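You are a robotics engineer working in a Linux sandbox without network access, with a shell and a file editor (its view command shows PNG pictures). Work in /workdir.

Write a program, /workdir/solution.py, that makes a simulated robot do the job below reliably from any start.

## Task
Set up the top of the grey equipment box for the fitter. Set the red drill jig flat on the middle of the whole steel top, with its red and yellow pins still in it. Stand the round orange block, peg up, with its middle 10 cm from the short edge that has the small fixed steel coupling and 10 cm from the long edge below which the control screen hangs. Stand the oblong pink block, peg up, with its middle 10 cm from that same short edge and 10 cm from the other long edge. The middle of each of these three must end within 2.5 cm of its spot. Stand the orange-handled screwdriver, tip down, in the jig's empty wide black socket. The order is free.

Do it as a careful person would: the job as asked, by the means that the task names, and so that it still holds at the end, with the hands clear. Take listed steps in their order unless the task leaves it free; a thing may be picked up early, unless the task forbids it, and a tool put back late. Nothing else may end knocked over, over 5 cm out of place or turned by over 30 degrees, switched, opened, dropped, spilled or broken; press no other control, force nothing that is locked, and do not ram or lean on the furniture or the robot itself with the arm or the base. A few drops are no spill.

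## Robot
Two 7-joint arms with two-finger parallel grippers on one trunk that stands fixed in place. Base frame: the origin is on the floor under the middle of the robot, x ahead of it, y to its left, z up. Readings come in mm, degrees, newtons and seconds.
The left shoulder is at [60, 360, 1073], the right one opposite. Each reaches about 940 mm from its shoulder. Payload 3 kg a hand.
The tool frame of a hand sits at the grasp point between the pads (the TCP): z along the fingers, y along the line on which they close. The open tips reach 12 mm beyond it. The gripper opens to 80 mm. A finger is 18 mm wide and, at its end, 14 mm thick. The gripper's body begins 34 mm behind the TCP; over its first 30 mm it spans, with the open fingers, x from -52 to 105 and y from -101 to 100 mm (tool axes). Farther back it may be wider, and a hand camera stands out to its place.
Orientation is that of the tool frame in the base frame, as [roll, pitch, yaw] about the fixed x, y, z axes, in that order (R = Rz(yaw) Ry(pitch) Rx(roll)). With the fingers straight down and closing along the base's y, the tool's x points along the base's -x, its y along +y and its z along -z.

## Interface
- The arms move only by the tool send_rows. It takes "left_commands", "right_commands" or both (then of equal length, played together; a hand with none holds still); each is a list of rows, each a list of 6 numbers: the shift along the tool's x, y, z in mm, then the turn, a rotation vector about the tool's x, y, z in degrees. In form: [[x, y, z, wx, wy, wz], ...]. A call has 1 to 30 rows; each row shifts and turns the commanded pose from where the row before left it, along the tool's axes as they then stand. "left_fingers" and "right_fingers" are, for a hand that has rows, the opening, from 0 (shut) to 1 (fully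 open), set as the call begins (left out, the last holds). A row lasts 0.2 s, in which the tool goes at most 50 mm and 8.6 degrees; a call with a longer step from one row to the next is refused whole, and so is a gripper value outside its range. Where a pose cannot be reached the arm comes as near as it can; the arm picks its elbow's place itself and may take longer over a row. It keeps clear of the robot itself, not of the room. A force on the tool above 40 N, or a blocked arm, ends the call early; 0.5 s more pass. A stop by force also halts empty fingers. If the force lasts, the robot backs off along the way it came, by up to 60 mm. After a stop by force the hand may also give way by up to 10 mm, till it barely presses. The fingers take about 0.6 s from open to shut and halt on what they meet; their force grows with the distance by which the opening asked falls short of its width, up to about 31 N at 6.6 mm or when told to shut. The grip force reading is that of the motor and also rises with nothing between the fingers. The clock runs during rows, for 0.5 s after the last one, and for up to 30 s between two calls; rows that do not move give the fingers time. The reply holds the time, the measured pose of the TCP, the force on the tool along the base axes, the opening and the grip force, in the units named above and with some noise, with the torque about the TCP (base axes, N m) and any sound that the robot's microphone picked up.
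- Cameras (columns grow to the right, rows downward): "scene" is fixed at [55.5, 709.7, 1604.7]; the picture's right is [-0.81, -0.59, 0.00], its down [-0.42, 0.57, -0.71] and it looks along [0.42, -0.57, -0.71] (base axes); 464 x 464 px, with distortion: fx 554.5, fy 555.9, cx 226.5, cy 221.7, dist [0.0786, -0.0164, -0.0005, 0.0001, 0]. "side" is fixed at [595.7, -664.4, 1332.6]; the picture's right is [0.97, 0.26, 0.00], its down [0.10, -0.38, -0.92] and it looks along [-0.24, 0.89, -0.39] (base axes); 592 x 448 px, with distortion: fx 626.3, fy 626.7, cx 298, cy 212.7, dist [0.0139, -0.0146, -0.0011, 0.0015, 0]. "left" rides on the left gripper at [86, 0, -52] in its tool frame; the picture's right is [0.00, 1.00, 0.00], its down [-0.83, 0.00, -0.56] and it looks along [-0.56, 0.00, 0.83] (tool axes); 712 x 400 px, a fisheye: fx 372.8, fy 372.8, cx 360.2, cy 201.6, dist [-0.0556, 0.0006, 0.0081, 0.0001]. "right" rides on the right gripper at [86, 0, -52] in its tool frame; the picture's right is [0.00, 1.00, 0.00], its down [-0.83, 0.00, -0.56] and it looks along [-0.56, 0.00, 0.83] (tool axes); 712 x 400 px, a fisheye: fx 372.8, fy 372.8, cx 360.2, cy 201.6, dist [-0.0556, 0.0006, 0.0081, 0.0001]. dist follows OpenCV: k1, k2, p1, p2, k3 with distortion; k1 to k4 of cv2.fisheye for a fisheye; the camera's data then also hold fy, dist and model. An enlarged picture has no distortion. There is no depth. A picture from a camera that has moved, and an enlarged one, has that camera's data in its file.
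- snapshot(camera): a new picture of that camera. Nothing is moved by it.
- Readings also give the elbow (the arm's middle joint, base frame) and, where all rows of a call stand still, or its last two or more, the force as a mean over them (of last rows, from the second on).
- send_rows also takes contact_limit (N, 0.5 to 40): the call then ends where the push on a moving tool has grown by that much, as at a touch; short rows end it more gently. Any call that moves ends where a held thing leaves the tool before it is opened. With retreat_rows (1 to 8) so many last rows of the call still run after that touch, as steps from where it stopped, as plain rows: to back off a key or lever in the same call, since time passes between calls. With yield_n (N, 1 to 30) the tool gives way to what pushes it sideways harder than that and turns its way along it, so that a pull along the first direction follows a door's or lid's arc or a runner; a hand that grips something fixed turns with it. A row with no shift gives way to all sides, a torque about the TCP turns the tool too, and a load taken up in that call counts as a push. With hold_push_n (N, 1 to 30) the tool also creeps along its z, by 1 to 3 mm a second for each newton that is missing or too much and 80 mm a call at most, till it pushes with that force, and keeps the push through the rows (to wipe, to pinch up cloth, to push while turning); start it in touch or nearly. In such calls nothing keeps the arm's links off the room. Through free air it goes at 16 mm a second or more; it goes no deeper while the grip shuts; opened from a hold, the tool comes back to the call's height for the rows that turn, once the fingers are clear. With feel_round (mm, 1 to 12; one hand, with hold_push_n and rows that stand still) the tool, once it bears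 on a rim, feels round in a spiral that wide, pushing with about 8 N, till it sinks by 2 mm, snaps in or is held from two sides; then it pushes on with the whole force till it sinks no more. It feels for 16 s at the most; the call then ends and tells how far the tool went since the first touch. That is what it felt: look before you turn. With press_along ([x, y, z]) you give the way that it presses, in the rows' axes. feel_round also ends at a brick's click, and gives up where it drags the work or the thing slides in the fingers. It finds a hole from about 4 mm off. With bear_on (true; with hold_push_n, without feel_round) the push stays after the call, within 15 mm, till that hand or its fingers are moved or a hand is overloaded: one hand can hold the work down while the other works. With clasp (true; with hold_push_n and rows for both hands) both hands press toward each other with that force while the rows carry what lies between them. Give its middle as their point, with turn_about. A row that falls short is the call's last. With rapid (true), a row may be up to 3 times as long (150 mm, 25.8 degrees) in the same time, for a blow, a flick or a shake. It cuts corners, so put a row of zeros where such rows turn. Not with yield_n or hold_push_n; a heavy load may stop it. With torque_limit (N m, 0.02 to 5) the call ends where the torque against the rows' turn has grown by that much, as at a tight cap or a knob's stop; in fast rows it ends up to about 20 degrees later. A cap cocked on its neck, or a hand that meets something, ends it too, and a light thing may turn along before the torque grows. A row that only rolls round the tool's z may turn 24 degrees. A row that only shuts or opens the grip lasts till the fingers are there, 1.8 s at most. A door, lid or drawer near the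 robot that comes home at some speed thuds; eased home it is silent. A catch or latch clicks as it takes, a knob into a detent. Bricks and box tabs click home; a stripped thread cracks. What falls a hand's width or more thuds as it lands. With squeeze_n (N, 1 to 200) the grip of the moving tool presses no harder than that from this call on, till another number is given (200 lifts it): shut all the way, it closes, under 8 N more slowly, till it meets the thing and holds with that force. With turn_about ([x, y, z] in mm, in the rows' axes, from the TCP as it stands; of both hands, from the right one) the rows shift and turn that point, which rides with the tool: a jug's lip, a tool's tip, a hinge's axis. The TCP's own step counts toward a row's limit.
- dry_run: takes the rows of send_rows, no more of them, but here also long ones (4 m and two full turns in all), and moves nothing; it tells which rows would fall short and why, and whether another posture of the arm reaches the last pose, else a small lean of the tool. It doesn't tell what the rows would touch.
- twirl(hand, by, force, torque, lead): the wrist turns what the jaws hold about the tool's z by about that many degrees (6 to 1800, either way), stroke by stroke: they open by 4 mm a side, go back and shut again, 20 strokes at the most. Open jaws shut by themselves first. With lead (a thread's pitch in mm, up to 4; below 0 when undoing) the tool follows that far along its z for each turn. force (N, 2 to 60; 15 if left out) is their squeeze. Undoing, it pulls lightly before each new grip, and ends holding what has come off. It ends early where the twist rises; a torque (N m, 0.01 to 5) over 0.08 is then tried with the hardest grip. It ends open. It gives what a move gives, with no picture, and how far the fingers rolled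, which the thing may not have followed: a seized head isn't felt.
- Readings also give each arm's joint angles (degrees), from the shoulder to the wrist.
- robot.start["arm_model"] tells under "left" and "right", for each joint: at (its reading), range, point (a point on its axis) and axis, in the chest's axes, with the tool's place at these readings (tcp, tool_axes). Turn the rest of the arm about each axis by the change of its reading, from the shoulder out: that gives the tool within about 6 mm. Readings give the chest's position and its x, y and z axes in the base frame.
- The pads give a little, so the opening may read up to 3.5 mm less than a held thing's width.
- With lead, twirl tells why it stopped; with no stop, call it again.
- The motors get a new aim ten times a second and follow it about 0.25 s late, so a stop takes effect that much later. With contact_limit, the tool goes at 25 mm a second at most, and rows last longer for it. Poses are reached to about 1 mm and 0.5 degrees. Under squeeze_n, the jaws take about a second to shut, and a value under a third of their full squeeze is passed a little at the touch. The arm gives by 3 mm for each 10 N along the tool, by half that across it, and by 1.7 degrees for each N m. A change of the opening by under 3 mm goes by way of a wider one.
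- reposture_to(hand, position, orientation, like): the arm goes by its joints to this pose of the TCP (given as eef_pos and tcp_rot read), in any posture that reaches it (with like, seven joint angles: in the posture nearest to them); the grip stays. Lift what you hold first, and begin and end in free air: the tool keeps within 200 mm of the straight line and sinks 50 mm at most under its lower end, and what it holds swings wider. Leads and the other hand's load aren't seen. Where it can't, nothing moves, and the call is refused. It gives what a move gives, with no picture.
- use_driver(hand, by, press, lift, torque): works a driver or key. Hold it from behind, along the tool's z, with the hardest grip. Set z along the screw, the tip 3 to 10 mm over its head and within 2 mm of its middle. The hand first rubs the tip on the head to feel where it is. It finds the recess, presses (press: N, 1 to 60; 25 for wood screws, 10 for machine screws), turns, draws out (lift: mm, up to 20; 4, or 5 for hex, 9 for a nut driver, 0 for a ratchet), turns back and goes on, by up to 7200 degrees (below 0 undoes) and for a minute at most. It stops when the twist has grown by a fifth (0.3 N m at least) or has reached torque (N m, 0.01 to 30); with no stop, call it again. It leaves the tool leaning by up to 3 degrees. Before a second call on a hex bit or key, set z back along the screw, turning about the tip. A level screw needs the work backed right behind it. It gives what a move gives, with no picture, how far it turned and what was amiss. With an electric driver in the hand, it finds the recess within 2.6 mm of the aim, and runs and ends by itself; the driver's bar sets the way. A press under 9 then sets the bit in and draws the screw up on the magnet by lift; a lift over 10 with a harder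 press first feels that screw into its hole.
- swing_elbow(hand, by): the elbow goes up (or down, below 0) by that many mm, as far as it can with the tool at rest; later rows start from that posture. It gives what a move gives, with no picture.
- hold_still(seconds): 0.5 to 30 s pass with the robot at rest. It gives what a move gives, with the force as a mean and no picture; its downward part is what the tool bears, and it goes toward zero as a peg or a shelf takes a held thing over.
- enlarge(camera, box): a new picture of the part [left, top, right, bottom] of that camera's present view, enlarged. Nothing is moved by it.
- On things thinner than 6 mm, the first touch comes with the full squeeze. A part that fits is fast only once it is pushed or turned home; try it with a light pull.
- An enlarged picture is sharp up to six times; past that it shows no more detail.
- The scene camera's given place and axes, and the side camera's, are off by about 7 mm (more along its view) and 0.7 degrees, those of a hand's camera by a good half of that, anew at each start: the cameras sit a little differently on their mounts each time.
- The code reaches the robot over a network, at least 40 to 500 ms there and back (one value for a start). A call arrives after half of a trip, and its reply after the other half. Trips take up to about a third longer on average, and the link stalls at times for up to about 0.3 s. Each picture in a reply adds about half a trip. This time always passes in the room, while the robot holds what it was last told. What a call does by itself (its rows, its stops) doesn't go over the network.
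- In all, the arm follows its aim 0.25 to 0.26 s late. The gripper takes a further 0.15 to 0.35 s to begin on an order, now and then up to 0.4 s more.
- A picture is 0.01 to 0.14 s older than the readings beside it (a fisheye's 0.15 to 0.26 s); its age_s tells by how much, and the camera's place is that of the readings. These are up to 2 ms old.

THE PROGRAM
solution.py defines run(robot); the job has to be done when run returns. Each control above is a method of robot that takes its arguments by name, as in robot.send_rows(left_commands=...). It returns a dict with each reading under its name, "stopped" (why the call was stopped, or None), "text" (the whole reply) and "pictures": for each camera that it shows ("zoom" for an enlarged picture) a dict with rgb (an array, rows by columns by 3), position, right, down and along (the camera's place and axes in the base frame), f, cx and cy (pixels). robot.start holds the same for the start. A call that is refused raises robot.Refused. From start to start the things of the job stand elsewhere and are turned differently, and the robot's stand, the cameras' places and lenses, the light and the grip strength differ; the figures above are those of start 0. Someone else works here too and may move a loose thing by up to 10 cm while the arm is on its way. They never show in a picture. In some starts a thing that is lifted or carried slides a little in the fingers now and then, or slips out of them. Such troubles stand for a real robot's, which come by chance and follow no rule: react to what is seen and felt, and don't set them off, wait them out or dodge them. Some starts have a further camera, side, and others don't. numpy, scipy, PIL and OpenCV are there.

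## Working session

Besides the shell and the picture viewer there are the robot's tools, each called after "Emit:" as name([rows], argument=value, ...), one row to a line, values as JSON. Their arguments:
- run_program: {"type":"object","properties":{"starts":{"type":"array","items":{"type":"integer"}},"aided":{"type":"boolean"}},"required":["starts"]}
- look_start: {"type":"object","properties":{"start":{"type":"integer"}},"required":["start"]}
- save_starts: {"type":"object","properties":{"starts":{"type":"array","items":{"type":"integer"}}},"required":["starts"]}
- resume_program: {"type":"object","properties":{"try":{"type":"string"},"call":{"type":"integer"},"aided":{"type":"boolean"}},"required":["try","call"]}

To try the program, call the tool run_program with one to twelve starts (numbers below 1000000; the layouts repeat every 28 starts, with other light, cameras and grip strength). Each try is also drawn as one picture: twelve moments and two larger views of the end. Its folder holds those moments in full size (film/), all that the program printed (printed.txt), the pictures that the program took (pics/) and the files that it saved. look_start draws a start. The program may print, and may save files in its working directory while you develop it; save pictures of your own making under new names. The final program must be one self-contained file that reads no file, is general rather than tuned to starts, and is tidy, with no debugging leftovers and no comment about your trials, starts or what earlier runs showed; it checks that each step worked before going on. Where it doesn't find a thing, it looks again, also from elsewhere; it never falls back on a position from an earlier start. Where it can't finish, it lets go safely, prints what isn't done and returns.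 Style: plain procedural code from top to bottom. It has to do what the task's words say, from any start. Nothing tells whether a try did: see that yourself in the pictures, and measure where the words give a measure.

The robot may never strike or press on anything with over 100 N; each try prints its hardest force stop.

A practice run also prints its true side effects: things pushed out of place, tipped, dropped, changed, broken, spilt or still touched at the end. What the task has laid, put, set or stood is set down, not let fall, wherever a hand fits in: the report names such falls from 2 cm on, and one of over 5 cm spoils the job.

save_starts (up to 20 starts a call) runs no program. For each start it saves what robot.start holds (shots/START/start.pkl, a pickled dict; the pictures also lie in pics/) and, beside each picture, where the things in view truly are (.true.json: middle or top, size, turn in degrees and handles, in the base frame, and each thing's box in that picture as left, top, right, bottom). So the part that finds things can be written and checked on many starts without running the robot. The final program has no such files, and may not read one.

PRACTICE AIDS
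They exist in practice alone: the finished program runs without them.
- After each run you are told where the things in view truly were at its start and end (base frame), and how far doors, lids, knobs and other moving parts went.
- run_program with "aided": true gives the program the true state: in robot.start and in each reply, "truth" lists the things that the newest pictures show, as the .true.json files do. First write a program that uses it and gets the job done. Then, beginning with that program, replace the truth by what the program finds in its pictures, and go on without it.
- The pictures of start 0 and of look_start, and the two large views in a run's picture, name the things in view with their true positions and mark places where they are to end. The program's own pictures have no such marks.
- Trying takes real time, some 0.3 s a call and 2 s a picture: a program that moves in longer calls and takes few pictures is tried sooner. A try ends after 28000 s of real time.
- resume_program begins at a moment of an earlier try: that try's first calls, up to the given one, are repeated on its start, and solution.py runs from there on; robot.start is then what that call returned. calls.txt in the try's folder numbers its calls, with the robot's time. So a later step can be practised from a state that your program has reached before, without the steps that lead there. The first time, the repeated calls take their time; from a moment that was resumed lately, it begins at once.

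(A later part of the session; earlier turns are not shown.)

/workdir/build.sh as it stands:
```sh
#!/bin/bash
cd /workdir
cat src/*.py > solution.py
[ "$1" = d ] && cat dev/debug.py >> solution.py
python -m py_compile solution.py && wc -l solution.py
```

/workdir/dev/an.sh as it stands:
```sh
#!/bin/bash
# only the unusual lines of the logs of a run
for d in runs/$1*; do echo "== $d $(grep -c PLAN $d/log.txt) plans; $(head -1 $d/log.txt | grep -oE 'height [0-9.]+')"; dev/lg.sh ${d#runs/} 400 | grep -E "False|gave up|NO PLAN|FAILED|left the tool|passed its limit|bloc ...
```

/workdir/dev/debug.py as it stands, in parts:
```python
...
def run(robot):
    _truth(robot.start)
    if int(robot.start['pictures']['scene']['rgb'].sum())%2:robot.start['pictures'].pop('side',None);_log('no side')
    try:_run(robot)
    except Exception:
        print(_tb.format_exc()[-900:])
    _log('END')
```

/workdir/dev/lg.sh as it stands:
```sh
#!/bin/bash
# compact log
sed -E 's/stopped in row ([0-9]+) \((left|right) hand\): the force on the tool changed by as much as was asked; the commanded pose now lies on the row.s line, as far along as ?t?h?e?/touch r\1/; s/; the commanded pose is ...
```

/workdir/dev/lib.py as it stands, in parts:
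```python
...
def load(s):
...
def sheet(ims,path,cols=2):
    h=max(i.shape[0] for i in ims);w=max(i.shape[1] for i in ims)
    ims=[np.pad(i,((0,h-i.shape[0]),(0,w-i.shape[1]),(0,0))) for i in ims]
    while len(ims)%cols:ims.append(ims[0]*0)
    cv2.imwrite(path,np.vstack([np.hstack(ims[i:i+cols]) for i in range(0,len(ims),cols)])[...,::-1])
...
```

View /tmp/ends_018.png

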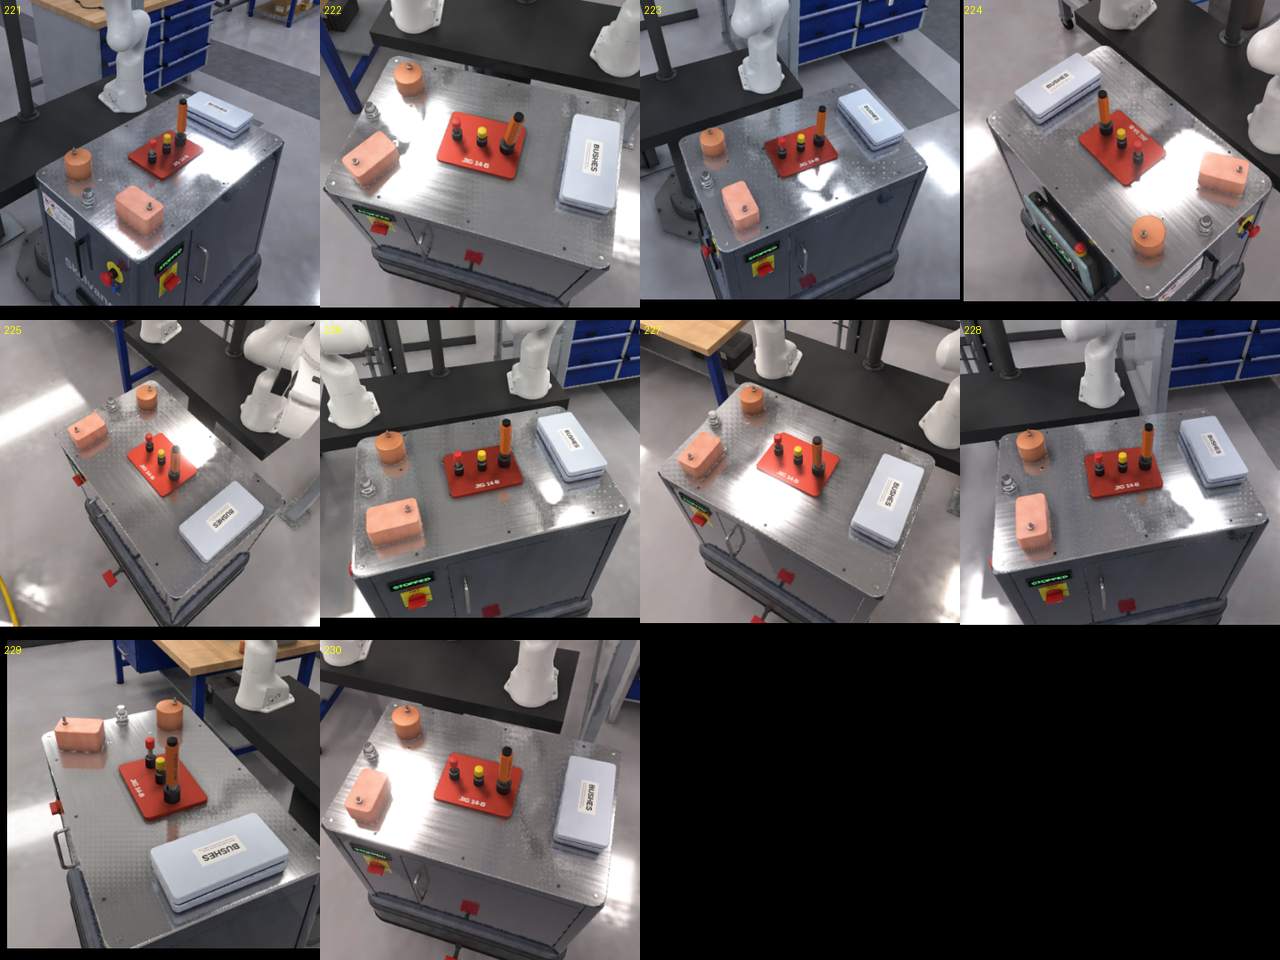

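Emit:
run_program(starts=[231,232,233,234,235,236,237,238], aided=false)

```text
start 231: the program ran to its end; ended at 254 s after 168 calls; force stops 0; side effects: none; picture: runs/019_start231/film.png
truly, at the start (base frame, mm): drill jig middle [599.0, 140.0, 887.0], turned 0.0 degrees; equipment box top top [489.0, 40.0, 866.0], turned 0.0 degrees; round locating nest middle [315.0, 360.0, 907.0], turned 0.0 degrees; oblong locating nest middle [654.0, 365.0, 907.0], turned 1.0 degrees; torque driver middle [339.0, 90.0, 879.0], turned 0.0 degrees; jig's bush socket top [599.0, 205.0, 867.0], turned 0.0 degrees; sealed kit pack middle [480.0, 355.0, 906.0], turned 1.0 degrees; sealed kit pack middle [478.0, 355.0, 879.0], turned 0.0 degrees; yellow locating pin middle [599.0, 140.0, 911.0], turned 0.0 degrees; coupling dust cap middle [485.0, -215.0, 909.0], turned 0.0 degrees; red locating pin middle [599.0, 75.0, 919.0], turned 0.0 degrees
truly, at the end (base frame, mm): drill jig middle [490.0, 90.0, 887.0], turned -1.0 degrees; equipment box top top [489.0, 40.0, 866.0], turned 0.0 degrees; round locating nest middle [362.0, -153.0, 907.0], turned 0.0 degrees; oblong locating nest middle [616.0, -155.0, 907.0], turned 1.0 degrees; torque driver middle [491.0, 156.0, 951.0], turned 80.0 degrees; jig's bush socket top [491.0, 155.0, 867.0], turned -1.0 degrees; coupling dust cap middle [485.0, -215.0, 909.0], turned 0.0 degrees; sealed kit pack middle [480.0, 355.0, 906.0], turned 1.0 degrees; sealed kit pack middle [478.0, 355.0, 879.0], turned 0.0 degrees
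truly, parts that move: pendant power switch turns from 0 (shut) to 90 (open) degrees: 90 at the start, 90 to 90 on the way, 90 at the end; pendant stop button slides from 0 (shut) to 5 (open) mm: 0 at the start, 0 to 0 on the way, 0 at the end; antenna turns from 0 (shut) to 180 (open) degrees: 0 at the start, 0 to 0 on the way, 0 at the end; emergency stop button slides from 0 (shut) to 6 (open) mm: 0 at the start, 0 to 0 on the way, 0 at the end; blue reset button slides from 0 (shut) to 3 (open) mm: -0 at the start, -0 to -0 on the way, -0 at the end; equipment box isolator turns from 0 (shut) to 90 (open) degrees: 90 at the start, 90 to 90 on the way, 90 at the end; equipment box door turns from 0 (shut) to 110 (open) degrees: 0 at the start, 0 to 0 on the way, 0 at the end
Done: all four things are in their places.

start 232: the program ran to its end; ended at 241 s after 181 calls; force stops 0; side effects: none; picture: runs/019_start232/film.png
truly, at the start (base frame, mm): drill jig middle [714.0, 297.0, 887.0], turned 0.0 degrees; equipment box top top [604.0, 197.0, 866.0], turned 0.0 degrees; round locating nest middle [430.0, 517.0, 907.0], turned 0.0 degrees; oblong locating nest middle [769.0, 522.0, 907.0], turned 1.0 degrees; torque driver middle [454.0, 247.0, 879.0], turned 0.0 degrees; jig's bush socket top [714.0, 362.0, 867.0], turned 0.0 degrees; coupling dust cap middle [600.0, -58.0, 909.0], turned 0.0 degrees; pendant power switch middle [361.0, 307.0, 795.0], turned to 90.0 degrees (shut 0.0, open 90.0); sealed kit pack middle [595.0, 512.0, 906.0], turned 1.0 degrees; red locating pin middle [714.0, 232.0, 919.0], turned 0.0 degrees; sealed kit pack middle [593.0, 512.0, 879.0], turned 0.0 degrees; yellow locating pin middle [714.0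, 297.0, 911.0], turned 0.0 degrees; pendant stop button middle [361.0, 127.0, 803.0], slid to 0.0 (shut 0.0, open 5.0)
truly, at the end (base frame, mm): drill jig middle [603.0, 245.0, 887.0], turned 0.0 degrees; equipment box top top [604.0, 197.0, 866.0], turned 0.0 degrees; round locating nest middle [477.0, 0.0, 907.0], turned 0.0 degrees; oblong locating nest middle [729.0, 3.0, 907.0], turned 1.0 degrees; torque driver middle [604.0, 311.0, 951.0], turned 0.0 degrees; jig's bush socket top [603.0, 310.0, 867.0], turned 0.0 degrees; sealed kit pack middle [595.0, 512.0, 906.0], turned 1.0 degrees; sealed kit pack middle [593.0, 512.0, 879.0], turned 0.0 degrees
truly, parts that move: pendant power switch turns from 0 (shut) to 90 (open) degrees: 90 at the start, 90 to 90 on the way, 90 at the end; pendant stop button slides from 0 (shut) to 5 (open) mm: 0 at the start, 0 to 0 on the way, 0 at the end; emergency stop button slides from 0 (shut) to 6 (open) mm: 0 at the start, 0 to 0 on the way, 0 at the end; equipment box isolator turns from 0 (shut) to 90 (open) degrees: 90 at the start, 90 to 90 on the way, 90 at the end; antenna turns from 0 (shut) to 180 (open) degrees: 0 at the start, 0 to 0 on the way, 0 at the end; blue reset button slides from 0 (shut) to 3 (open) mm: -0 at the start, -0 to -0 on the way, -0 at the end; equipment box door turns from 0 (shut) to 110 (open) degrees: 0 at the start, 0 to 0 on the way, 0 at the end
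Done: all four things are in their places.

start 233: the program ran to its end; ended at 298 s after 179 calls; force stops 0; side effects: none; picture: runs/019_start233/film.png
truly, at the start (base frame, mm): drill jig middle [714.0, 245.0, 887.0], turned 0.0 degrees; equipment box top top [604.0, 145.0, 866.0], turned 0.0 degrees; round locating nest middle [430.0, 465.0, 907.0], turned 0.0 degrees; oblong locating nest middle [769.0, 470.0, 907.0], turned 1.0 degrees; torque driver middle [454.0, 195.0, 879.0], turned 0.0 degrees; jig's bush socket top [714.0, 310.0, 867.0], turned 0.0 degrees; sealed kit pack middle [595.0, 460.0, 906.0], turned 1.0 degrees; coupling dust cap middle [600.0, -110.0, 909.0], turned 0.0 degrees; sealed kit pack middle [593.0, 460.0, 879.0], turned 0.0 degrees; red locating pin middle [714.0, 180.0, 919.0], turned 0.0 degrees; yellow locating pin middle [714.0, 245.0, 911.0], turned 0.0 degrees; pendant power switch middle [361.0, 255.0, 795.0], turned to 90.0 degrees (shut 0.0, open 90.0); pendant stop button middle [361.0, 75.0, 803.0], slid to 0.0 (shut 0.0, open 5.0)
truly, at the end (base frame, mm): drill jig middle [603.0, 198.0, 887.0], turned 0.0 degrees; equipment box top top [604.0, 145.0, 866.0], turned 0.0 degrees; round locating nest middle [476.0, -46.0, 907.0], turned 1.0 degrees; oblong locating nest middle [727.0, -48.0, 907.0], turned 1.0 degrees; torque driver middle [612.0, 254.0, 949.0], turned -2.0 degrees; jig's bush socket top [604.0, 263.0, 867.0], turned 0.0 degrees; sealed kit pack middle [595.0, 460.0, 906.0], turned 1.0 degrees; sealed kit pack middle [593.0, 460.0, 879.0], turned 0.0 degrees
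truly, parts that move: pendant power switch turns from 0 (shut) to 90 (open) degrees: 90 at the start, 90 to 90 on the way, 90 at the end; pendant stop button slides from 0 (shut) to 5 (open) mm: 0 at the start, 0 to 0 on the way, 0 at the end; antenna turns from 0 (shut) to 180 (open) degrees: 0 at the start, 0 to 0 on the way, 0 at the end; emergency stop button slides from 0 (shut) to 6 (open) mm: 0 at the start, 0 to 0 on the way, 0 at the end; blue reset button slides from 0 (shut) to 3 (open) mm: -0 at the start, -0 to -0 on the way, -0 at the end; equipment box door turns from 0 (shut) to 110 (open) degrees: 0 at the start, 0 to 0 on the way, 0 at the end
Done: all four things are in their places.

start 234: the program ran to its end; ended at 252 s after 176 calls; force stops 0; side effects: none; picture: runs/019_start234/film.png
truly, at the start (base frame, mm): drill jig middle [664.0, 106.0, 887.0], turned 0.0 degrees; equipment box top top [554.0, 6.0, 866.0], turned 0.0 degrees; round locating nest middle [380.0, 326.0, 907.0], turned 0.0 degrees; oblong locating nest middle [719.0, 331.0, 907.0], turned 1.0 degrees; torque driver middle [404.0, 56.0, 879.0], turned 0.0 degrees; jig's bush socket top [664.0, 171.0, 867.0], turned 0.0 degrees; sealed kit pack middle [545.0, 321.0, 906.0], turned 1.0 degrees; sealed kit pack middle [543.0, 321.0, 879.0], turned 0.0 degrees; coupling dust cap middle [550.0, -249.0, 909.0], turned 0.0 degrees; red locating pin middle [664.0, 41.0, 919.0], turned 0.0 degrees; yellow locating pin middle [664.0, 106.0, 911.0], turned 0.0 degrees
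truly, at the end (base frame, mm): drill jig middle [555.0, 58.0, 887.0], turned 0.0 degrees; equipment box top top [554.0, 6.0, 866.0], turned 0.0 degrees; round locating nest middle [429.0, -187.0, 907.0], turned 0.0 degrees; oblong locating nest middle [682.0, -187.0, 907.0], turned -28.0 degrees; torque driver middle [556.0, 122.0, 951.0], turned 40.0 degrees; jig's bush socket top [556.0, 123.0, 867.0], turned 0.0 degrees; coupling dust cap middle [550.0, -249.0, 909.0], turned 0.0 degrees; sealed kit pack middle [545.0, 321.0, 906.0], turned 1.0 degrees; sealed kit pack middle [543.0, 321.0, 879.0], turned 0.0 degrees
truly, parts that move: pendant power switch turns from 0 (shut) to 90 (open) degrees: 90 at the start, 90 to 90 on the way, 90 at the end; pendant stop button slides from 0 (shut) to 5 (open) mm: 0 at the start, 0 to 0 on the way, 0 at the end; equipment box door turns from 0 (shut) to 110 (open) degrees: 0 at the start, 0 to 0 on the way, 0 at the end; emergency stop button slides from 0 (shut) to 6 (open) mm: 0 at the start, 0 to 0 on the way, 0 at the end; antenna turns from 0 (shut) to 180 (open) degrees: 0 at the start, 0 to 0 on the way, 0 at the end; blue reset button slides from 0 (shut) to 3 (open) mm: -0 at the start, -0 to -0 on the way, -0 at the end
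Done: all four things are in their places.

start 235: the program ran to its end; ended at 303 s after 225 calls; force stops 0; side effects: none; picture: runs/019_start235/film.png
truly, at the start (base frame, mm): drill jig middle [588.0, 140.0, 887.0], turned 0.0 degrees; equipment box top top [478.0, 40.0, 866.0], turned 0.0 degrees; round locating nest middle [304.0, 360.0, 907.0], turned 0.0 degrees; oblong locating nest middle [643.0, 365.0, 907.0], turned 1.0 degrees; torque driver middle [328.0, 90.0, 879.0], turned 0.0 degrees; jig's bush socket top [588.0, 205.0, 867.0], turned 0.0 degrees; red locating pin middle [588.0, 75.0, 919.0], turned 0.0 degrees; coupling dust cap middle [474.0, -215.0, 909.0], turned 0.0 degrees; yellow locating pin middle [588.0, 140.0, 911.0], turned 0.0 degrees; sealed kit pack middle [469.0, 355.0, 906.0], turned 1.0 degrees; sealed kit pack middle [467.0, 355.0, 879.0], turned 0.0 degrees; pendant stop button middle [235.0, -30.0, 803.0], slid to 0.0 (shut 0.0, open 5.0)
truly, at the end (base frame, mm): drill jig middle [479.0, 91.0, 887.0], turned 0.0 degrees; equipment box top top [478.0, 40.0, 866.0], turned 0.0 degrees; round locating nest middle [355.0, -153.0, 907.0], turned 1.0 degrees; oblong locating nest middle [605.0, -152.0, 907.0], turned 1.0 degrees; torque driver middle [480.0, 155.0, 951.0], turned -41.0 degrees; jig's bush socket top [479.0, 156.0, 867.0], turned 0.0 degrees; coupling dust cap middle [474.0, -215.0, 909.0], turned 0.0 degrees; sealed kit pack middle [469.0, 355.0, 906.0], turned 1.0 degrees; sealed kit pack middle [467.0, 355.0, 879.0], turned 0.0 degrees
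truly, parts that move: pendant stop button slides from 0 (shut) to 5 (open) mm: 0 at the start, 0 to 0 on the way, 0 at the end; pendant power switch turns from 0 (shut) to 90 (open) degrees: 90 at the start, 90 to 90 on the way, 90 at the end; antenna turns from 0 (shut) to 180 (open) degrees: 0 at the start, 0 to 0 on the way, 0 at the end; emergency stop button slides from 0 (shut) to 6 (open) mm: 0 at the start, 0 to 0 on the way, 0 at the end; equipment box isolator turns from 0 (shut) to 90 (open) degrees: 90 at the start, 90 to 90 on the way, 90 at the end; equipment box door turns from 0 (shut) to 110 (open) degrees: 0 at the start, 0 to 0 on the way, 0 at the end
Done: all four things are in their places.

start 236: the program ran to its end; ended at 311 s after 210 calls; force stops 0; side effects: none; picture: runs/019_start236/film.png
truly, at the start (base frame, mm): drill jig middle [664.0, 266.0, 887.0], turned 0.0 degrees; equipment box top top [554.0, 166.0, 866.0], turned 0.0 degrees; round locating nest middle [380.0, 486.0, 907.0], turned 0.0 degrees; oblong locating nest middle [719.0, 491.0, 907.0], turned 1.0 degrees; torque driver middle [404.0, 216.0, 879.0], turned 0.0 degrees; jig's bush socket top [664.0, 331.0, 867.0], turned 0.0 degrees; coupling dust cap middle [550.0, -89.0, 909.0], turned 0.0 degrees; red locating pin middle [664.0, 201.0, 919.0], turned 0.0 degrees; yellow locating pin middle [664.0, 266.0, 911.0], turned 0.0 degrees; sealed kit pack middle [545.0, 481.0, 906.0], turned 1.0 degrees; sealed kit pack middle [543.0, 481.0, 879.0], turned 0.0 degrees; pendant stop button middle [311.0, 96.0, 803.0], slid to 0.0 (shut 0.0, open 5.0)
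truly, at the end (base frame, mm): drill jig middle [554.0, 219.0, 887.0], turned 0.0 degrees; equipment box top top [554.0, 166.0, 866.0], turned 0.0 degrees; round locating nest middle [429.0, -26.0, 907.0], turned 1.0 degrees; oblong locating nest middle [679.0, -26.0, 907.0], turned 1.0 degrees; torque driver middle [561.0, 273.0, 949.0], turned 76.0 degrees; jig's bush socket top [555.0, 284.0, 867.0], turned 0.0 degrees; sealed kit pack middle [545.0, 481.0, 906.0], turned 1.0 degrees; sealed kit pack middle [543.0, 481.0, 879.0], turned 0.0 degrees
truly, parts that move: pendant stop button slides from 0 (shut) to 5 (open) mm: 0 at the start, 0 to 0 on the way, 0 at the end; equipment box isolator turns from 0 (shut) to 90 (open) degrees: 90 at the start, 90 to 90 on the way, 90 at the end; pendant power switch turns from 0 (shut) to 90 (open) degrees: 90 at the start, 90 to 90 on the way, 90 at the end; antenna turns from 0 (shut) to 180 (open) degrees: 0 at the start, 0 to 0 on the way, 0 at the end; emergency stop button slides from 0 (shut) to 6 (open) mm: 0 at the start, 0 to 0 on the way, 0 at the end; blue reset button slides from 0 (shut) to 3 (open) mm: -0 at the start, -0 to -0 on the way, -0 at the end; equipment box door turns from 0 (shut) to 110 (open) degrees: 0 at the start, 0 to 0 on the way, 0 at the end
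Done: all four things are in their places.

start 237: the program ran to its end; ended at 369 s after 259 calls; force stops 0; side effects: none; picture: runs/019_start237/film.png
truly, at the start (base frame, mm): drill jig middle [664.0, 186.0, 887.0], turned 0.0 degrees; equipment box top top [554.0, 86.0, 866.0], turned 0.0 degrees; round locating nest middle [380.0, 406.0, 907.0], turned 0.0 degrees; oblong locating nest middle [719.0, 411.0, 907.0], turned 1.0 degrees; torque driver middle [404.0, 136.0, 879.0], turned 0.0 degrees; jig's bush socket top [664.0, 251.0, 867.0], turned 0.0 degrees; coupling dust cap middle [550.0, -169.0, 909.0], turned 0.0 degrees; sealed kit pack middle [545.0, 401.0, 906.0], turned 1.0 degrees; sealed kit pack middle [543.0, 401.0, 879.0], turned 0.0 degrees; red locating pin middle [664.0, 121.0, 919.0], turned 0.0 degrees; yellow locating pin middle [664.0, 186.0, 911.0], turned 0.0 degrees
truly, at the end (base frame, mm): drill jig middle [554.0, 135.0, 887.0], turned -2.0 degrees; equipment box top top [554.0, 86.0, 866.0], turned 0.0 degrees; round locating nest middle [428.0, -106.0, 907.0], turned -1.0 degrees; oblong locating nest middle [679.0, -107.0, 907.0], turned 1.0 degrees; torque driver middle [546.0, 208.0, 949.0], turned 110.0 degrees; jig's bush socket top [556.0, 200.0, 867.0], turned -2.0 degrees; sealed kit pack middle [545.0, 401.0, 906.0], turned 1.0 degrees; coupling dust cap middle [550.0, -169.0, 909.0], turned 0.0 degrees; sealed kit pack middle [543.0, 401.0, 879.0], turned 0.0 degrees
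truly, parts that move: equipment box isolator turns from 0 (shut) to 90 (open) degrees: 90 at the start, 90 to 90 on the way, 90 at the end; pendant stop button slides from 0 (shut) to 5 (open) mm: 0 at the start, 0 to 0 on the way, 0 at the end; pendant power switch turns from 0 (shut) to 90 (open) degrees: 90 at the start, 90 to 90 on the way, 90 at the end; antenna turns from 0 (shut) to 180 (open) degrees: 0 at the start, 0 to 0 on the way, 0 at the end; emergency stop button slides from 0 (shut) to 6 (open) mm: 0 at the start, 0 to 0 on the way, 0 at the end; blue reset button slides from 0 (shut) to 3 (open) mm: -0 at the start, -0 to -0 on the way, -0 at the end; equipment box door turns from 0 (shut) to 110 (open) degrees: 0 at the start, 0 to 0 on the way, 0 at the end
Done: all four things are in their places.

start 238: the program ran to its end; ended at 380 s after 206 calls; force stops 0; side effects: none; picture: runs/019_start238/film.png
truly, at the start (base frame, mm): drill jig middle [649.0, 140.0, 887.0], turned 0.0 degrees; equipment box top top [539.0, 40.0, 866.0], turned 0.0 degrees; round locating nest middle [365.0, 360.0, 907.0], turned 0.0 degrees; oblong locating nest middle [704.0, 365.0, 907.0], turned 1.0 degrees; torque driver middle [389.0, 90.0, 879.0], turned 0.0 degrees; jig's bush socket top [649.0, 205.0, 867.0], turned 0.0 degrees; coupling dust cap middle [535.0, -215.0, 909.0], turned 0.0 degrees; sealed kit pack middle [530.0, 355.0, 906.0], turned 1.0 degrees; red locating pin middle [649.0, 75.0, 919.0], turned 0.0 degrees; sealed kit pack middle [528.0, 355.0, 879.0], turned 0.0 degrees; yellow locating pin middle [649.0, 140.0, 911.0], turned 0.0 degrees; emergency stop button middle [672.0, -277.0, 749.0], slid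 to 0.0 (shut 0.0, open 6.0)
truly, at the end (base frame, mm): drill jig middle [541.0, 91.0, 887.0], turned 0.0 degrees; equipment box top top [539.0, 40.0, 866.0], turned 0.0 degrees; round locating nest middle [413.0, -154.0, 907.0], turned 0.0 degrees; oblong locating nest middle [665.0, -155.0, 907.0], turned 1.0 degrees; torque driver middle [541.0, 156.0, 951.0], turned 41.0 degrees; jig's bush socket top [541.0, 156.0, 867.0], turned 0.0 degrees; coupling dust cap middle [535.0, -215.0, 909.0], turned 0.0 degrees; sealed kit pack middle [530.0, 355.0, 906.0], turned 1.0 degrees; sealed kit pack middle [528.0, 355.0, 879.0], turned 0.0 degrees
truly, parts that move: emergency stop button slides from 0 (shut) to 6 (open) mm: 0 at the start, 0 to 0 on the way, 0 at the end; pendant power switch turns from 0 (shut) to 90 (open) degrees: 90 at the start, 90 to 90 on the way, 90 at the end; pendant stop button slides from 0 (shut) to 5 (open) mm: 0 at the start, 0 to 0 on the way, 0 at the end; equipment box isolator turns from 0 (shut) to 90 (open) degrees: 90 at the start, 90 to 90 on the way, 90 at the end; equipment box door turns from 0 (shut) to 110 (open) degrees: 0 at the start, 0 to 0 on the way, 0 at the end; antenna turns from 0 (shut) to 180 (open) degrees: 0 at the start, 0 to 0 on the way, 0 at the end; blue reset button slides from 0 (shut) to 3 (open) mm: -0 at the start, -0 to -0 on the way, -0 at the end
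Done: all four things are in their places.
```

```bash
cd /workdir && cat > dev/sheet.py <<'EOF'
# contact sheet of the working hand's pictures after the survey
import sys,glob,json,numpy as np
from PIL import Image,ImageDraw
def frames(run):
    d=glob.glob(f'runs/{run}*')[0];out=[]
    for f in sorted(glob.glob(d+'/pics/*.json')):
        cam=f[:-5].split('_')[-1]
        if cam not in('left','right'):continue
        j=json.load(open(f));p=np.array(j['position']);r,dn,al=(np.array(j[k]) for k in('right','down','along'))
        x=-0.83*dn-0.56*al;z=-0.56*dn+0.83*al;tcp=p-86*x+52*z
        out.append((f[:-5]+'.png',cam,tcp,z))
    return out
if __name__=='__main__':
    F=[f for f in frames(sys.argv[1]) if f[2][2]<1040 or f[3][2]>-0.7 and f[2][2]<1100];W,H=256,144
    out=Image.new('RGB',(5*W,H*((len(F)+4)//5)))
    for i,(f,cam,tcp,z) in enumerate(F):
        im=Image.open(f).convert('RGB');w,h=im.size
        t=im.crop((w*.14,h*.14,w*.86,h*.86+0)).resize((W,H),Image.LANCZOS);ImageDraw.Draw(t).text((3,3),f"{f.split('/')[-1][:5]} {tcp.round().astype(int)}",fill='yellow',stroke_width=1,stroke_fill='black');out.paste(t,(i%5*W,i//5*H))
    out.save('/tmp/sheet.png');print(len(F))
EOF
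cat runs/019_start237/pics/$(ls runs/019_start237/pics | grep left.json | tail -1) | head -c 600; python dev/sheet.py 019_start237
```

```text
{"position": [392.1, 679.3, 1286.0], "right": [0.9572, 0.2893, 0.0011], "down": [0.1676, -0.5575, 0.8131], "along": [0.2359, -0.7782, -0.5821], "f": 372.8, "cx": 360.2, "cy": 201.6, "fy": 372.8, "dist": [-0.0556, 0.0006, 0.0081, 0.0001], "model": "fisheye", "age_s": 0.228}18
```

View /tmp/sheet.png

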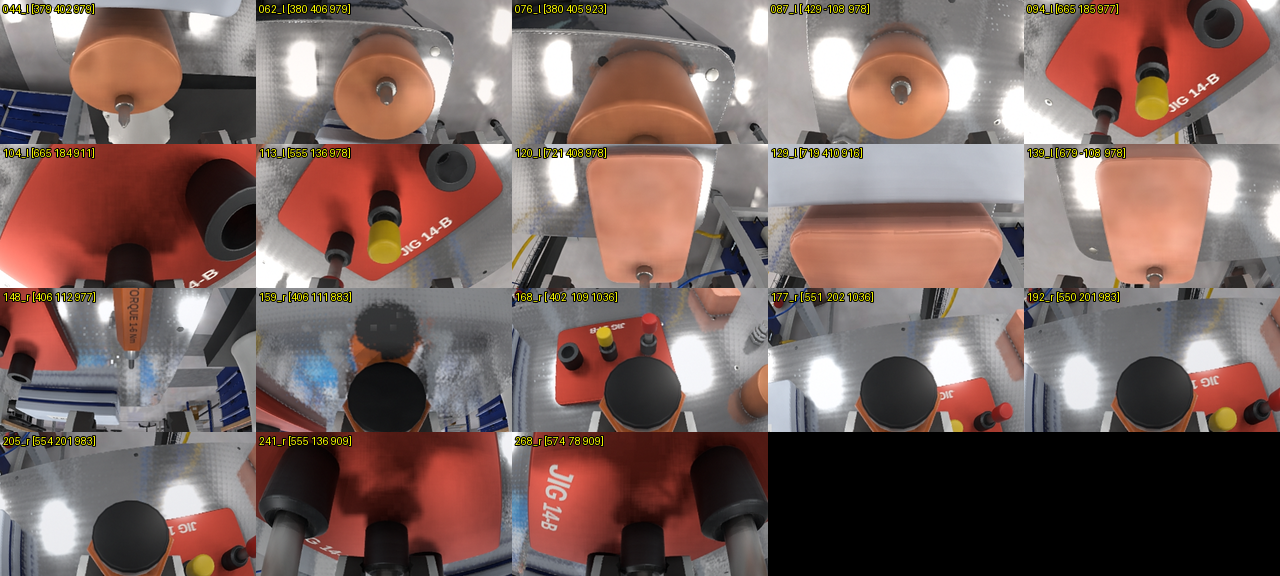

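```bash
cd /workdir && ls runs/019_start237/pics/*.png | sed 's/.*\///' | awk -F_ '$1>=200' | tr '\n' ' '; python - <<'EOF'
import sys;sys.path.insert(0,'dev')
from sheet import *
for f,c,t,z in frames('019_start237'):
    if int(f.split('/')[-1][:3])>=200:print(f.split('/')[-1],t.round(),z.round(2))
import glob
F=[f for f in sorted(glob.glob('runs/019_start237/pics/*.png')) if 200<=int(f.split('/')[-1][:3])<=282];W,H=320,200
out=Image.new('RGB',(4*W,H*((len(F)+3)//4)))
for i,f in enumerate(F):
    im=Image.open(f).convert('RGB');im.thumbnail((W,H));ImageDraw.Draw(im).text((3,3),f.split('/')[-1],fill='yellow',stroke_width=1,stroke_fill='black');out.paste(im,(i%4*W,i//4*H))
out.save('/tmp/sheet.png')
EOF
```

```text
203_scene.png 204_zoom.png 205_right.png 206_left.png 207_zoom.png 208_side.png 209_zoom.png 228_left.png 229_right.png 241_right.png 249_left.png 250_right.png 255_left.png 256_right.png 268_right.png 277_left.png 278_right.png 282_scene.png 283_right.png 284_left.png 285_side.png 287_left.png 288_right.png 205_right.png [554. 201. 983.] [ 0.88 -0.15 -0.46]
206_left.png [ 421.  585. 1267.] [ 0.1  -0.33 -0.94]
228_left.png [ 421.  585. 1267.] [ 0.1  -0.33 -0.94]
229_right.png [ 553.  135. 1057.] [ 0.17  0.3  -0.94]
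241_right.png [555. 136. 909.] [ 0.17  0.3  -0.94]
249_left.png [ 421.  585. 1267.] [ 0.1  -0.33 -0.94]
250_right.png [ 571.   78. 1075.] [ 0.18  0.31 -0.94]
255_left.png [ 421.  585. 1267.] [ 0.1  -0.33 -0.94]
256_right.png [ 574.   76. 1055.] [-0.18  0.29 -0.94]
268_right.png [574.  78. 909.] [-0.19  0.29 -0.94]
277_left.png [ 421.  585. 1267.] [ 0.1  -0.33 -0.94]
278_right.png [ 555.  135. 1055.] [-0.19  0.29 -0.94]
283_right.png [ 420. -400. 1266.] [ 0.1   0.42 -0.9 ]
284_left.png [ 421.  585. 1267.] [ 0.1  -0.33 -0.94]
287_left.png [ 421.  585. 1267.] [ 0.1  -0.33 -0.94]
288_right.png [ 420. -400. 1266.] [ 0.1   0.42 -0.9 ]
```

View /tmp/sheet.png

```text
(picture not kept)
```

```bash
cd /workdir && cp solution.py /tmp/clean_v1.py && sed -i "s/    if int(robot.start\['pictures'\]\['scene'\]/    if 0 and int(robot.start['pictures']['scene']/" dev/debug.py && grep -n "no side" dev/debug.py | cut -c1-80 && ./build.sh d && awk '$1>=168 && $1<=212' runs/019_start237/calls.txt | awk '{printf "%s:%s:%s ",$1,$2,$4}'
```

```text
76:    if 0 and int(robot.start['pictures']['scene']['rgb'].sum())%2:robot.start
1492 solution.py
168:256.9:snapshot 169:257.1:snapshot 170:257.3:enlarge 171:257.5:snapshot 172:257.7:enlarge 173:260.6:send_rows 174:261.4:send_rows 175:262.2:send_rows 176:263.1:send_rows 177:264.9:send_rows 178:266.0:hold_still 179:266.1:snapshot 180:266.2:enlarge 181:266.4:snapshot 182:266.6:snapshot 183:266.8:enlarge 184:267.0:snapshot 185:267.2:enlarge 186:270.3:send_rows 187:271.1:send_rows 188:272.0:send_rows 189:272.8:send_rows 190:274.7:send_rows 191:275.8:send_rows 192:276.6:send_rows 193:277.4:send_rows 194:278.2:send_rows 195:281.3:send_rows 196:282.5:send_rows 197:284.9:send_rows 198:285.9:send_rows 199:288.8:send_rows 200:291.3:reposture_to 201:292.7:send_rows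 202:293.8:hold_still 203:293.9:snapshot 204:294.1:snapshot 205:295.2:send_rows 206:296.0:send_rows 207:296.8:send_rows 208:302.4:send_rows 209:303.3:send_rows 210:304.1:send_rows 211:304.9:send_rows 212:308.1:send_rows 
```

Emit:
run_program(starts=[237,235], aided=true)

```text
start 237: the program ran to its end; ended at 314 s after 208 calls; force stops 0; side effects: none; picture: runs/020_start237/film.png
truly, at the start (base frame, mm): drill jig middle [664.0, 186.0, 887.0], turned 0.0 degrees; equipment box top top [554.0, 86.0, 866.0], turned 0.0 degrees; round locating nest middle [380.0, 406.0, 907.0], turned 0.0 degrees; oblong locating nest middle [719.0, 411.0, 907.0], turned 1.0 degrees; torque driver middle [404.0, 136.0, 879.0], turned 0.0 degrees; jig's bush socket top [664.0, 251.0, 867.0], turned 0.0 degrees; coupling dust cap middle [550.0, -169.0, 909.0], turned 0.0 degrees; sealed kit pack middle [545.0, 401.0, 906.0], turned 1.0 degrees; sealed kit pack middle [543.0, 401.0, 879.0], turned 0.0 degrees; red locating pin middle [664.0, 121.0, 919.0], turned 0.0 degrees; yellow locating pin middle [664.0, 186.0, 911.0], turned 0.0 degrees
truly, at the end (base frame, mm): drill jig middle [554.0, 138.0, 887.0], turned 0.0 degrees; equipment box top top [554.0, 86.0, 866.0], turned 0.0 degrees; round locating nest middle [430.0, -107.0, 907.0], turned 0.0 degrees; oblong locating nest middle [680.0, -106.0, 907.0], turned 2.0 degrees; torque driver middle [553.0, 209.0, 951.0], turned -54.0 degrees; jig's bush socket top [554.0, 203.0, 867.0], turned 0.0 degrees; sealed kit pack middle [545.0, 401.0, 906.0], turned 1.0 degrees; coupling dust cap middle [550.0, -169.0, 909.0], turned 0.0 degrees; sealed kit pack middle [543.0, 401.0,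 879.0], turned 0.0 degrees
truly, parts that move: equipment box isolator turns from 0 (shut) to 90 (open) degrees: 90 at the start, 90 to 90 on the way, 90 at the end; pendant stop button slides from 0 (shut) to 5 (open) mm: 0 at the start, 0 to 0 on the way, 0 at the end; pendant power switch turns from 0 (shut) to 90 (open) degrees: 90 at the start, 90 to 90 on the way, 90 at the end; antenna turns from 0 (shut) to 180 (open) degrees: 0 at the start, 0 to 0 on the way, 0 at the end; emergency stop button slides from 0 (shut) to 6 (open) mm: 0 at the start, 0 to 0 on the way, 0 at the end; blue reset button slides from 0 (shut) to 3 (open) mm: -0 at the start, -0 to -0 on the way, -0 at the end; equipment box door turns from 0 (shut) to 110 (open) degrees: 0 at the start, 0 to 0 on the way, 0 at the end
Done: all four things are in their places.

start 235: the program ran to its end; ended at 282 s after 200 calls; force stops 0; side effects: none; picture: runs/020_start235/film.png
truly, at the start (base frame, mm): drill jig middle [588.0, 140.0, 887.0], turned 0.0 degrees; equipment box top top [478.0, 40.0, 866.0], turned 0.0 degrees; round locating nest middle [304.0, 360.0, 907.0], turned 0.0 degrees; oblong locating nest middle [643.0, 365.0, 907.0], turned 1.0 degrees; torque driver middle [328.0, 90.0, 879.0], turned 0.0 degrees; jig's bush socket top [588.0, 205.0, 867.0], turned 0.0 degrees; red locating pin middle [588.0, 75.0, 919.0], turned 0.0 degrees; coupling dust cap middle [474.0, -215.0, 909.0], turned 0.0 degrees; yellow locating pin middle [588.0, 140.0, 911.0], turned 0.0 degrees; sealed kit pack middle [469.0, 355.0, 906.0], turned 1.0 degrees; sealed kit pack middle [467.0, 355.0, 879.0], turned 0.0 degrees; pendant stop button middle [235.0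, -30.0, 803.0], slid to 0.0 (shut 0.0, open 5.0)
truly, at the end (base frame, mm): drill jig middle [481.0, 93.0, 887.0], turned 0.0 degrees; equipment box top top [478.0, 40.0, 866.0], turned 0.0 degrees; round locating nest middle [358.0, -153.0, 907.0], turned 0.0 degrees; oblong locating nest middle [610.0, -152.0, 907.0], turned 1.0 degrees; torque driver middle [483.0, 158.0, 951.0], turned 75.0 degrees; jig's bush socket top [481.0, 158.0, 867.0], turned 0.0 degrees; coupling dust cap middle [474.0, -215.0, 909.0], turned 0.0 degrees; sealed kit pack middle [469.0, 355.0, 906.0], turned 1.0 degrees; sealed kit pack middle [467.0, 355.0, 879.0], turned 0.0 degrees
truly, parts that move: pendant stop button slides from 0 (shut) to 5 (open) mm: 0 at the start, 0 to 0 on the way, 0 at the end; pendant power switch turns from 0 (shut) to 90 (open) degrees: 90 at the start, 90 to 90 on the way, 90 at the end; antenna turns from 0 (shut) to 180 (open) degrees: 0 at the start, 0 to 0 on the way, 0 at the end; emergency stop button slides from 0 (shut) to 6 (open) mm: 0 at the start, 0 to 0 on the way, 0 at the end; equipment box isolator turns from 0 (shut) to 90 (open) degrees: 90 at the start, 90 to 90 on the way, 90 at the end; equipment box door turns from 0 (shut) to 110 (open) degrees: 0 at the start, 0 to 0 on the way, 0 at the end
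Done: all four things are in their places.
```

```bash
cd /workdir && cut -c1-250 runs/020_start237/log.txt | sed 's/  */ /g' | (head -14; echo ...; tail -32); echo; dev/an.sh 020 | cut -c1-220 | tail -22
```

```text
[56s/92] survey True jig [-0.1 -1.1] oblong [ 0.5 -1.1] round [-0.3 -1.3] driver [ 0.5 -0.7 0.7] packs [ 2.7 -0.2] height 866.7 pads [array([ 0.9, -1.3, -0.5]), array([-0.4, -0.9, -1.1])] top [553.7 136.3 866.7] -0.0
[56s/92] PLAN round left h-176 t10 at[380.3 404.8 922.9] c29 lift9 turn0 to[ 429.3 -107.6]
[96s/114] look 10 ['round'] True jig:0.71/46 oblong:0.64/18 round:0.93/128 driver:0.80/74 packs:0.78/39 | jig [-0.1 -1.1] oblong [ 0.5 -1.1] round [ 0.1 -1.2] driver [ 0.5 -0.7 0.7] packs [ 2.7 -0.2]
[100s/116] stop send_rows left stopped in row 6 (left hand): the force on the tool changed by as much as was asked; the commanded pose now lies on the row's line, as far along as th [379.8 403.6 937.9] [-0.8, -0.7, 0.3] [0.01, 0.03, 0.02] 79.9
[101s/117] reach False [ 0.4 -0.1 -54.9] [-0. -0. 0.1]
[101s/117] pick gave up
[101s/118] PLAN round left h6 t-10 at[380.6 404.9 922.9] c29 lift9 turn-0 to[ 429.3 -107.6]
[111s/126] look 11 ['round'] True jig:0.75/53 oblong:0.64/18 round:0.93/138 driver:0.85/85 packs:0.77/50 | jig [-0.1 -1.1] oblong [ 0.5 -1.1] round [-0.2 -1.5] driver [ 0.5 -0.7 0.7] packs [ 2.7 -0.2]
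[121s/132] reach True [0.2 0.3 0.2] [-0.1 0.1 -0. ]
[123s/134] fingers left 0 -> 75.2 28.5 [-0.4, 0.2, 0.0]
[124s/136] gripcheck 12 round [0. 0. 0.] [ 0. -0. 0.] ['0.87/69'] round [-0.2 -1.5]
[136s/147] stop send_rows left stopped in row 8 (left hand): the force on the tool changed by as much as was asked; the commanded pose now lies on the row's line, as far along as th [ 430.4 -107.4 922.3] [-0.1, 0.3, -1.9] [0.02, 0.0, 0.0] 75.2
[136s/148] fingers left 80.0 -> 80.0 0.1 [-0.8, 0.0, -0.8]
[140s/152] look 13 ['round'] True jig:0.68/31 oblong:0.47/9 round:0.83/141 driver:0.84/98 packs:0.00/0 | jig [-0.1 -1.1] oblong [ 0.5 -1.1] round [-0.7 -1.7] driver [ 0.5 -0.7 0.7] packs [ 2.7 -0.2]
...

== runs/020_start235 4 plans; height 866.9
== runs/020_start237 6 plans; height 866.7
[101s/117] reach False [0.4 -0.1 -54.9] [-0. -0. 0.1]
[101s/117] pick gave up
[243s/258] stop right stopped in row 15 (right hand): the held thing left the tool[402.6 113.6 963.7] [-0.2, 1.1, 0.0] [-0.05, -0.03, 0.0] 0.1
```

```bash
cd /workdir && cut -c1-420 runs/020_start237/log.txt | sed 's/  */ /g; s/the force on the tool changed.*along as th//; s/ packs[: ][^|]*//g' | cut -c1-230 | tail -n +30
```

```text
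[208s/218] look 19 ['oblong'] True jig:0.85/81 oblong:0.93/192 round:0.76/31 driver:0.78/44| jig [-0.4 -1.3] oblong [-0.4 -1.8] round [-0.7 -1.7] driver [ 0.5 -0.7 0.7]
[208s/223] plan_stand 21
[208s/223] PLAN driver right h90 t27 at[404.5 111.6 884.6] c21 az-10 lev27 camUP
[223s/234] look 20 ['driver'] True jig:0.89/211 oblong:0.72/26 round:0.08/2 driver:0.93/211| jig [-0.4 -1.3] oblong [-0.4 -1.8] round [-0.7 -1.7] driver [ 1.5 -0.6 0.7]
[234s/241] reach True [-0.3 -0.6 -0.5] [ 0.3 0.1 -0.4]
[236s/242] fingers right 0 -> 29.3 29.1 [-0.2, -0.7, 0.0]
[237s/252] look 21 ['driver'] True jig:0.87/401 oblong:0.38/6 round:0.22/8 driver:0.88/406| jig [-0.4 -1.3] oblong [-0.4 -1.8] round [-0.7 -1.7] driver [ 0.8 -0.8 0.5]
[237s/253] plan_stand 14
[243s/258] stop send_rows right stopped in row 15 (right hand): the held thing left the tool; the commanded pose is now the measured one [402.6 113.6 963.7] [-0.2, 1.1, 0.0] [-0.05, -0.03, 0.0] 0.1
[244s/259] fingers right 44.0 -> 44.0 0.0 [-0.2, 0.4, -0.3]
[247s/265] look 22 ['driver'] True jig:0.94/225 oblong:0.72/26 round:0.00/0 driver:0.04/203>0.94/192| jig [-0.4 -1.3] oblong [-0.4 -1.8] round [-0.7 -1.7] driver [1.4 0.9 0.7] tilt120
[247s/269] plan_stand 38
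[247s/269] PLAN driver right h117 t20 at[430.9 114.1 884.8] c38 az-23 lev20 camUP
[256s/277] look 23 ['driver'] True jig:0.93/178 oblong:0.67/20 round:0.00/0 driver:0.94/213| jig [-0.4 -1.3] oblong [-0.4 -1.8] round [-0.7 -1.7] driver [1.8 0.2 0.7] tilt120
[268s/284] reach True [-0.3 -1. -0.5] [-0.2 -0. 0. ]
[269s/285] fingers right 0 -> 29.4 29.4 [0.7, 0.6, 0.7]
[270s/293] look 24 ['driver'] True jig:0.89/281 oblong:0.33/5 round:0.69/29 driver:0.85/374| jig [-0.4 -1.3] oblong [-0.4 -1.8] round [-0.7 -1.7] driver [ 2.3 -0.3 2.2] tilt120
[270s/294] plan_stand 21
[278s/308] look 25 ['driver'] True jig:0.81/482 oblong:0.82/115 round:0.81/75 driver:0.74/470>0.83/453| jig [-0.4 -1.3] oblong [-0.4 -1.8] round [-0.7 -1.7] driver [ 0.9 0.5 -0.7] tilt90
[278s/308] tip [-119.1 -91.6 57. ] 1.071416625768751
[278s/308] plan_stand 13
[286s/322] look 26 ['driver'] True jig:0.92/503 oblong:0.68/107 round:0.58/14 driver:0.70/421>0.81/425| jig [-0.4 -1.3] oblong [-0.4 -1.8] round [-0.7 -1.7] driver [-0.1 0.7 0.9] tilt90
[286s/322] tip [ 1.1 -3.8 60.6] 1.2520321369274217
[301s/333] stop send_rows right stopped in row 12 (right hand): the force on the tool changed by as much as was asked; the commanded pose now lies on the row's line, as far along as [549.9 203.8 974.2] [-1.3, 0.7, -0.3] [0.0, 0.03
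[301s/333] seat True
[302s/335] fingers right 53.4 -> 53.5 0.1 [0.8, 1.1, 0.4]
[312s/345] look 27 ('round', 'jig', 'oblong', 'driver') True jig:0.92/249 oblong:0.93/127 round:0.90/92 driver:0.86/171| jig [ 0.4 -1.4] oblong [ 0.4 -1.6] round [ 0.8 -1.2] driver [ 0.3 -0.9 0.8] tilt93
[312s/345] tip [-0.1 -1.8 -0.1] 5.6359916234717895
[314s/348] END
```

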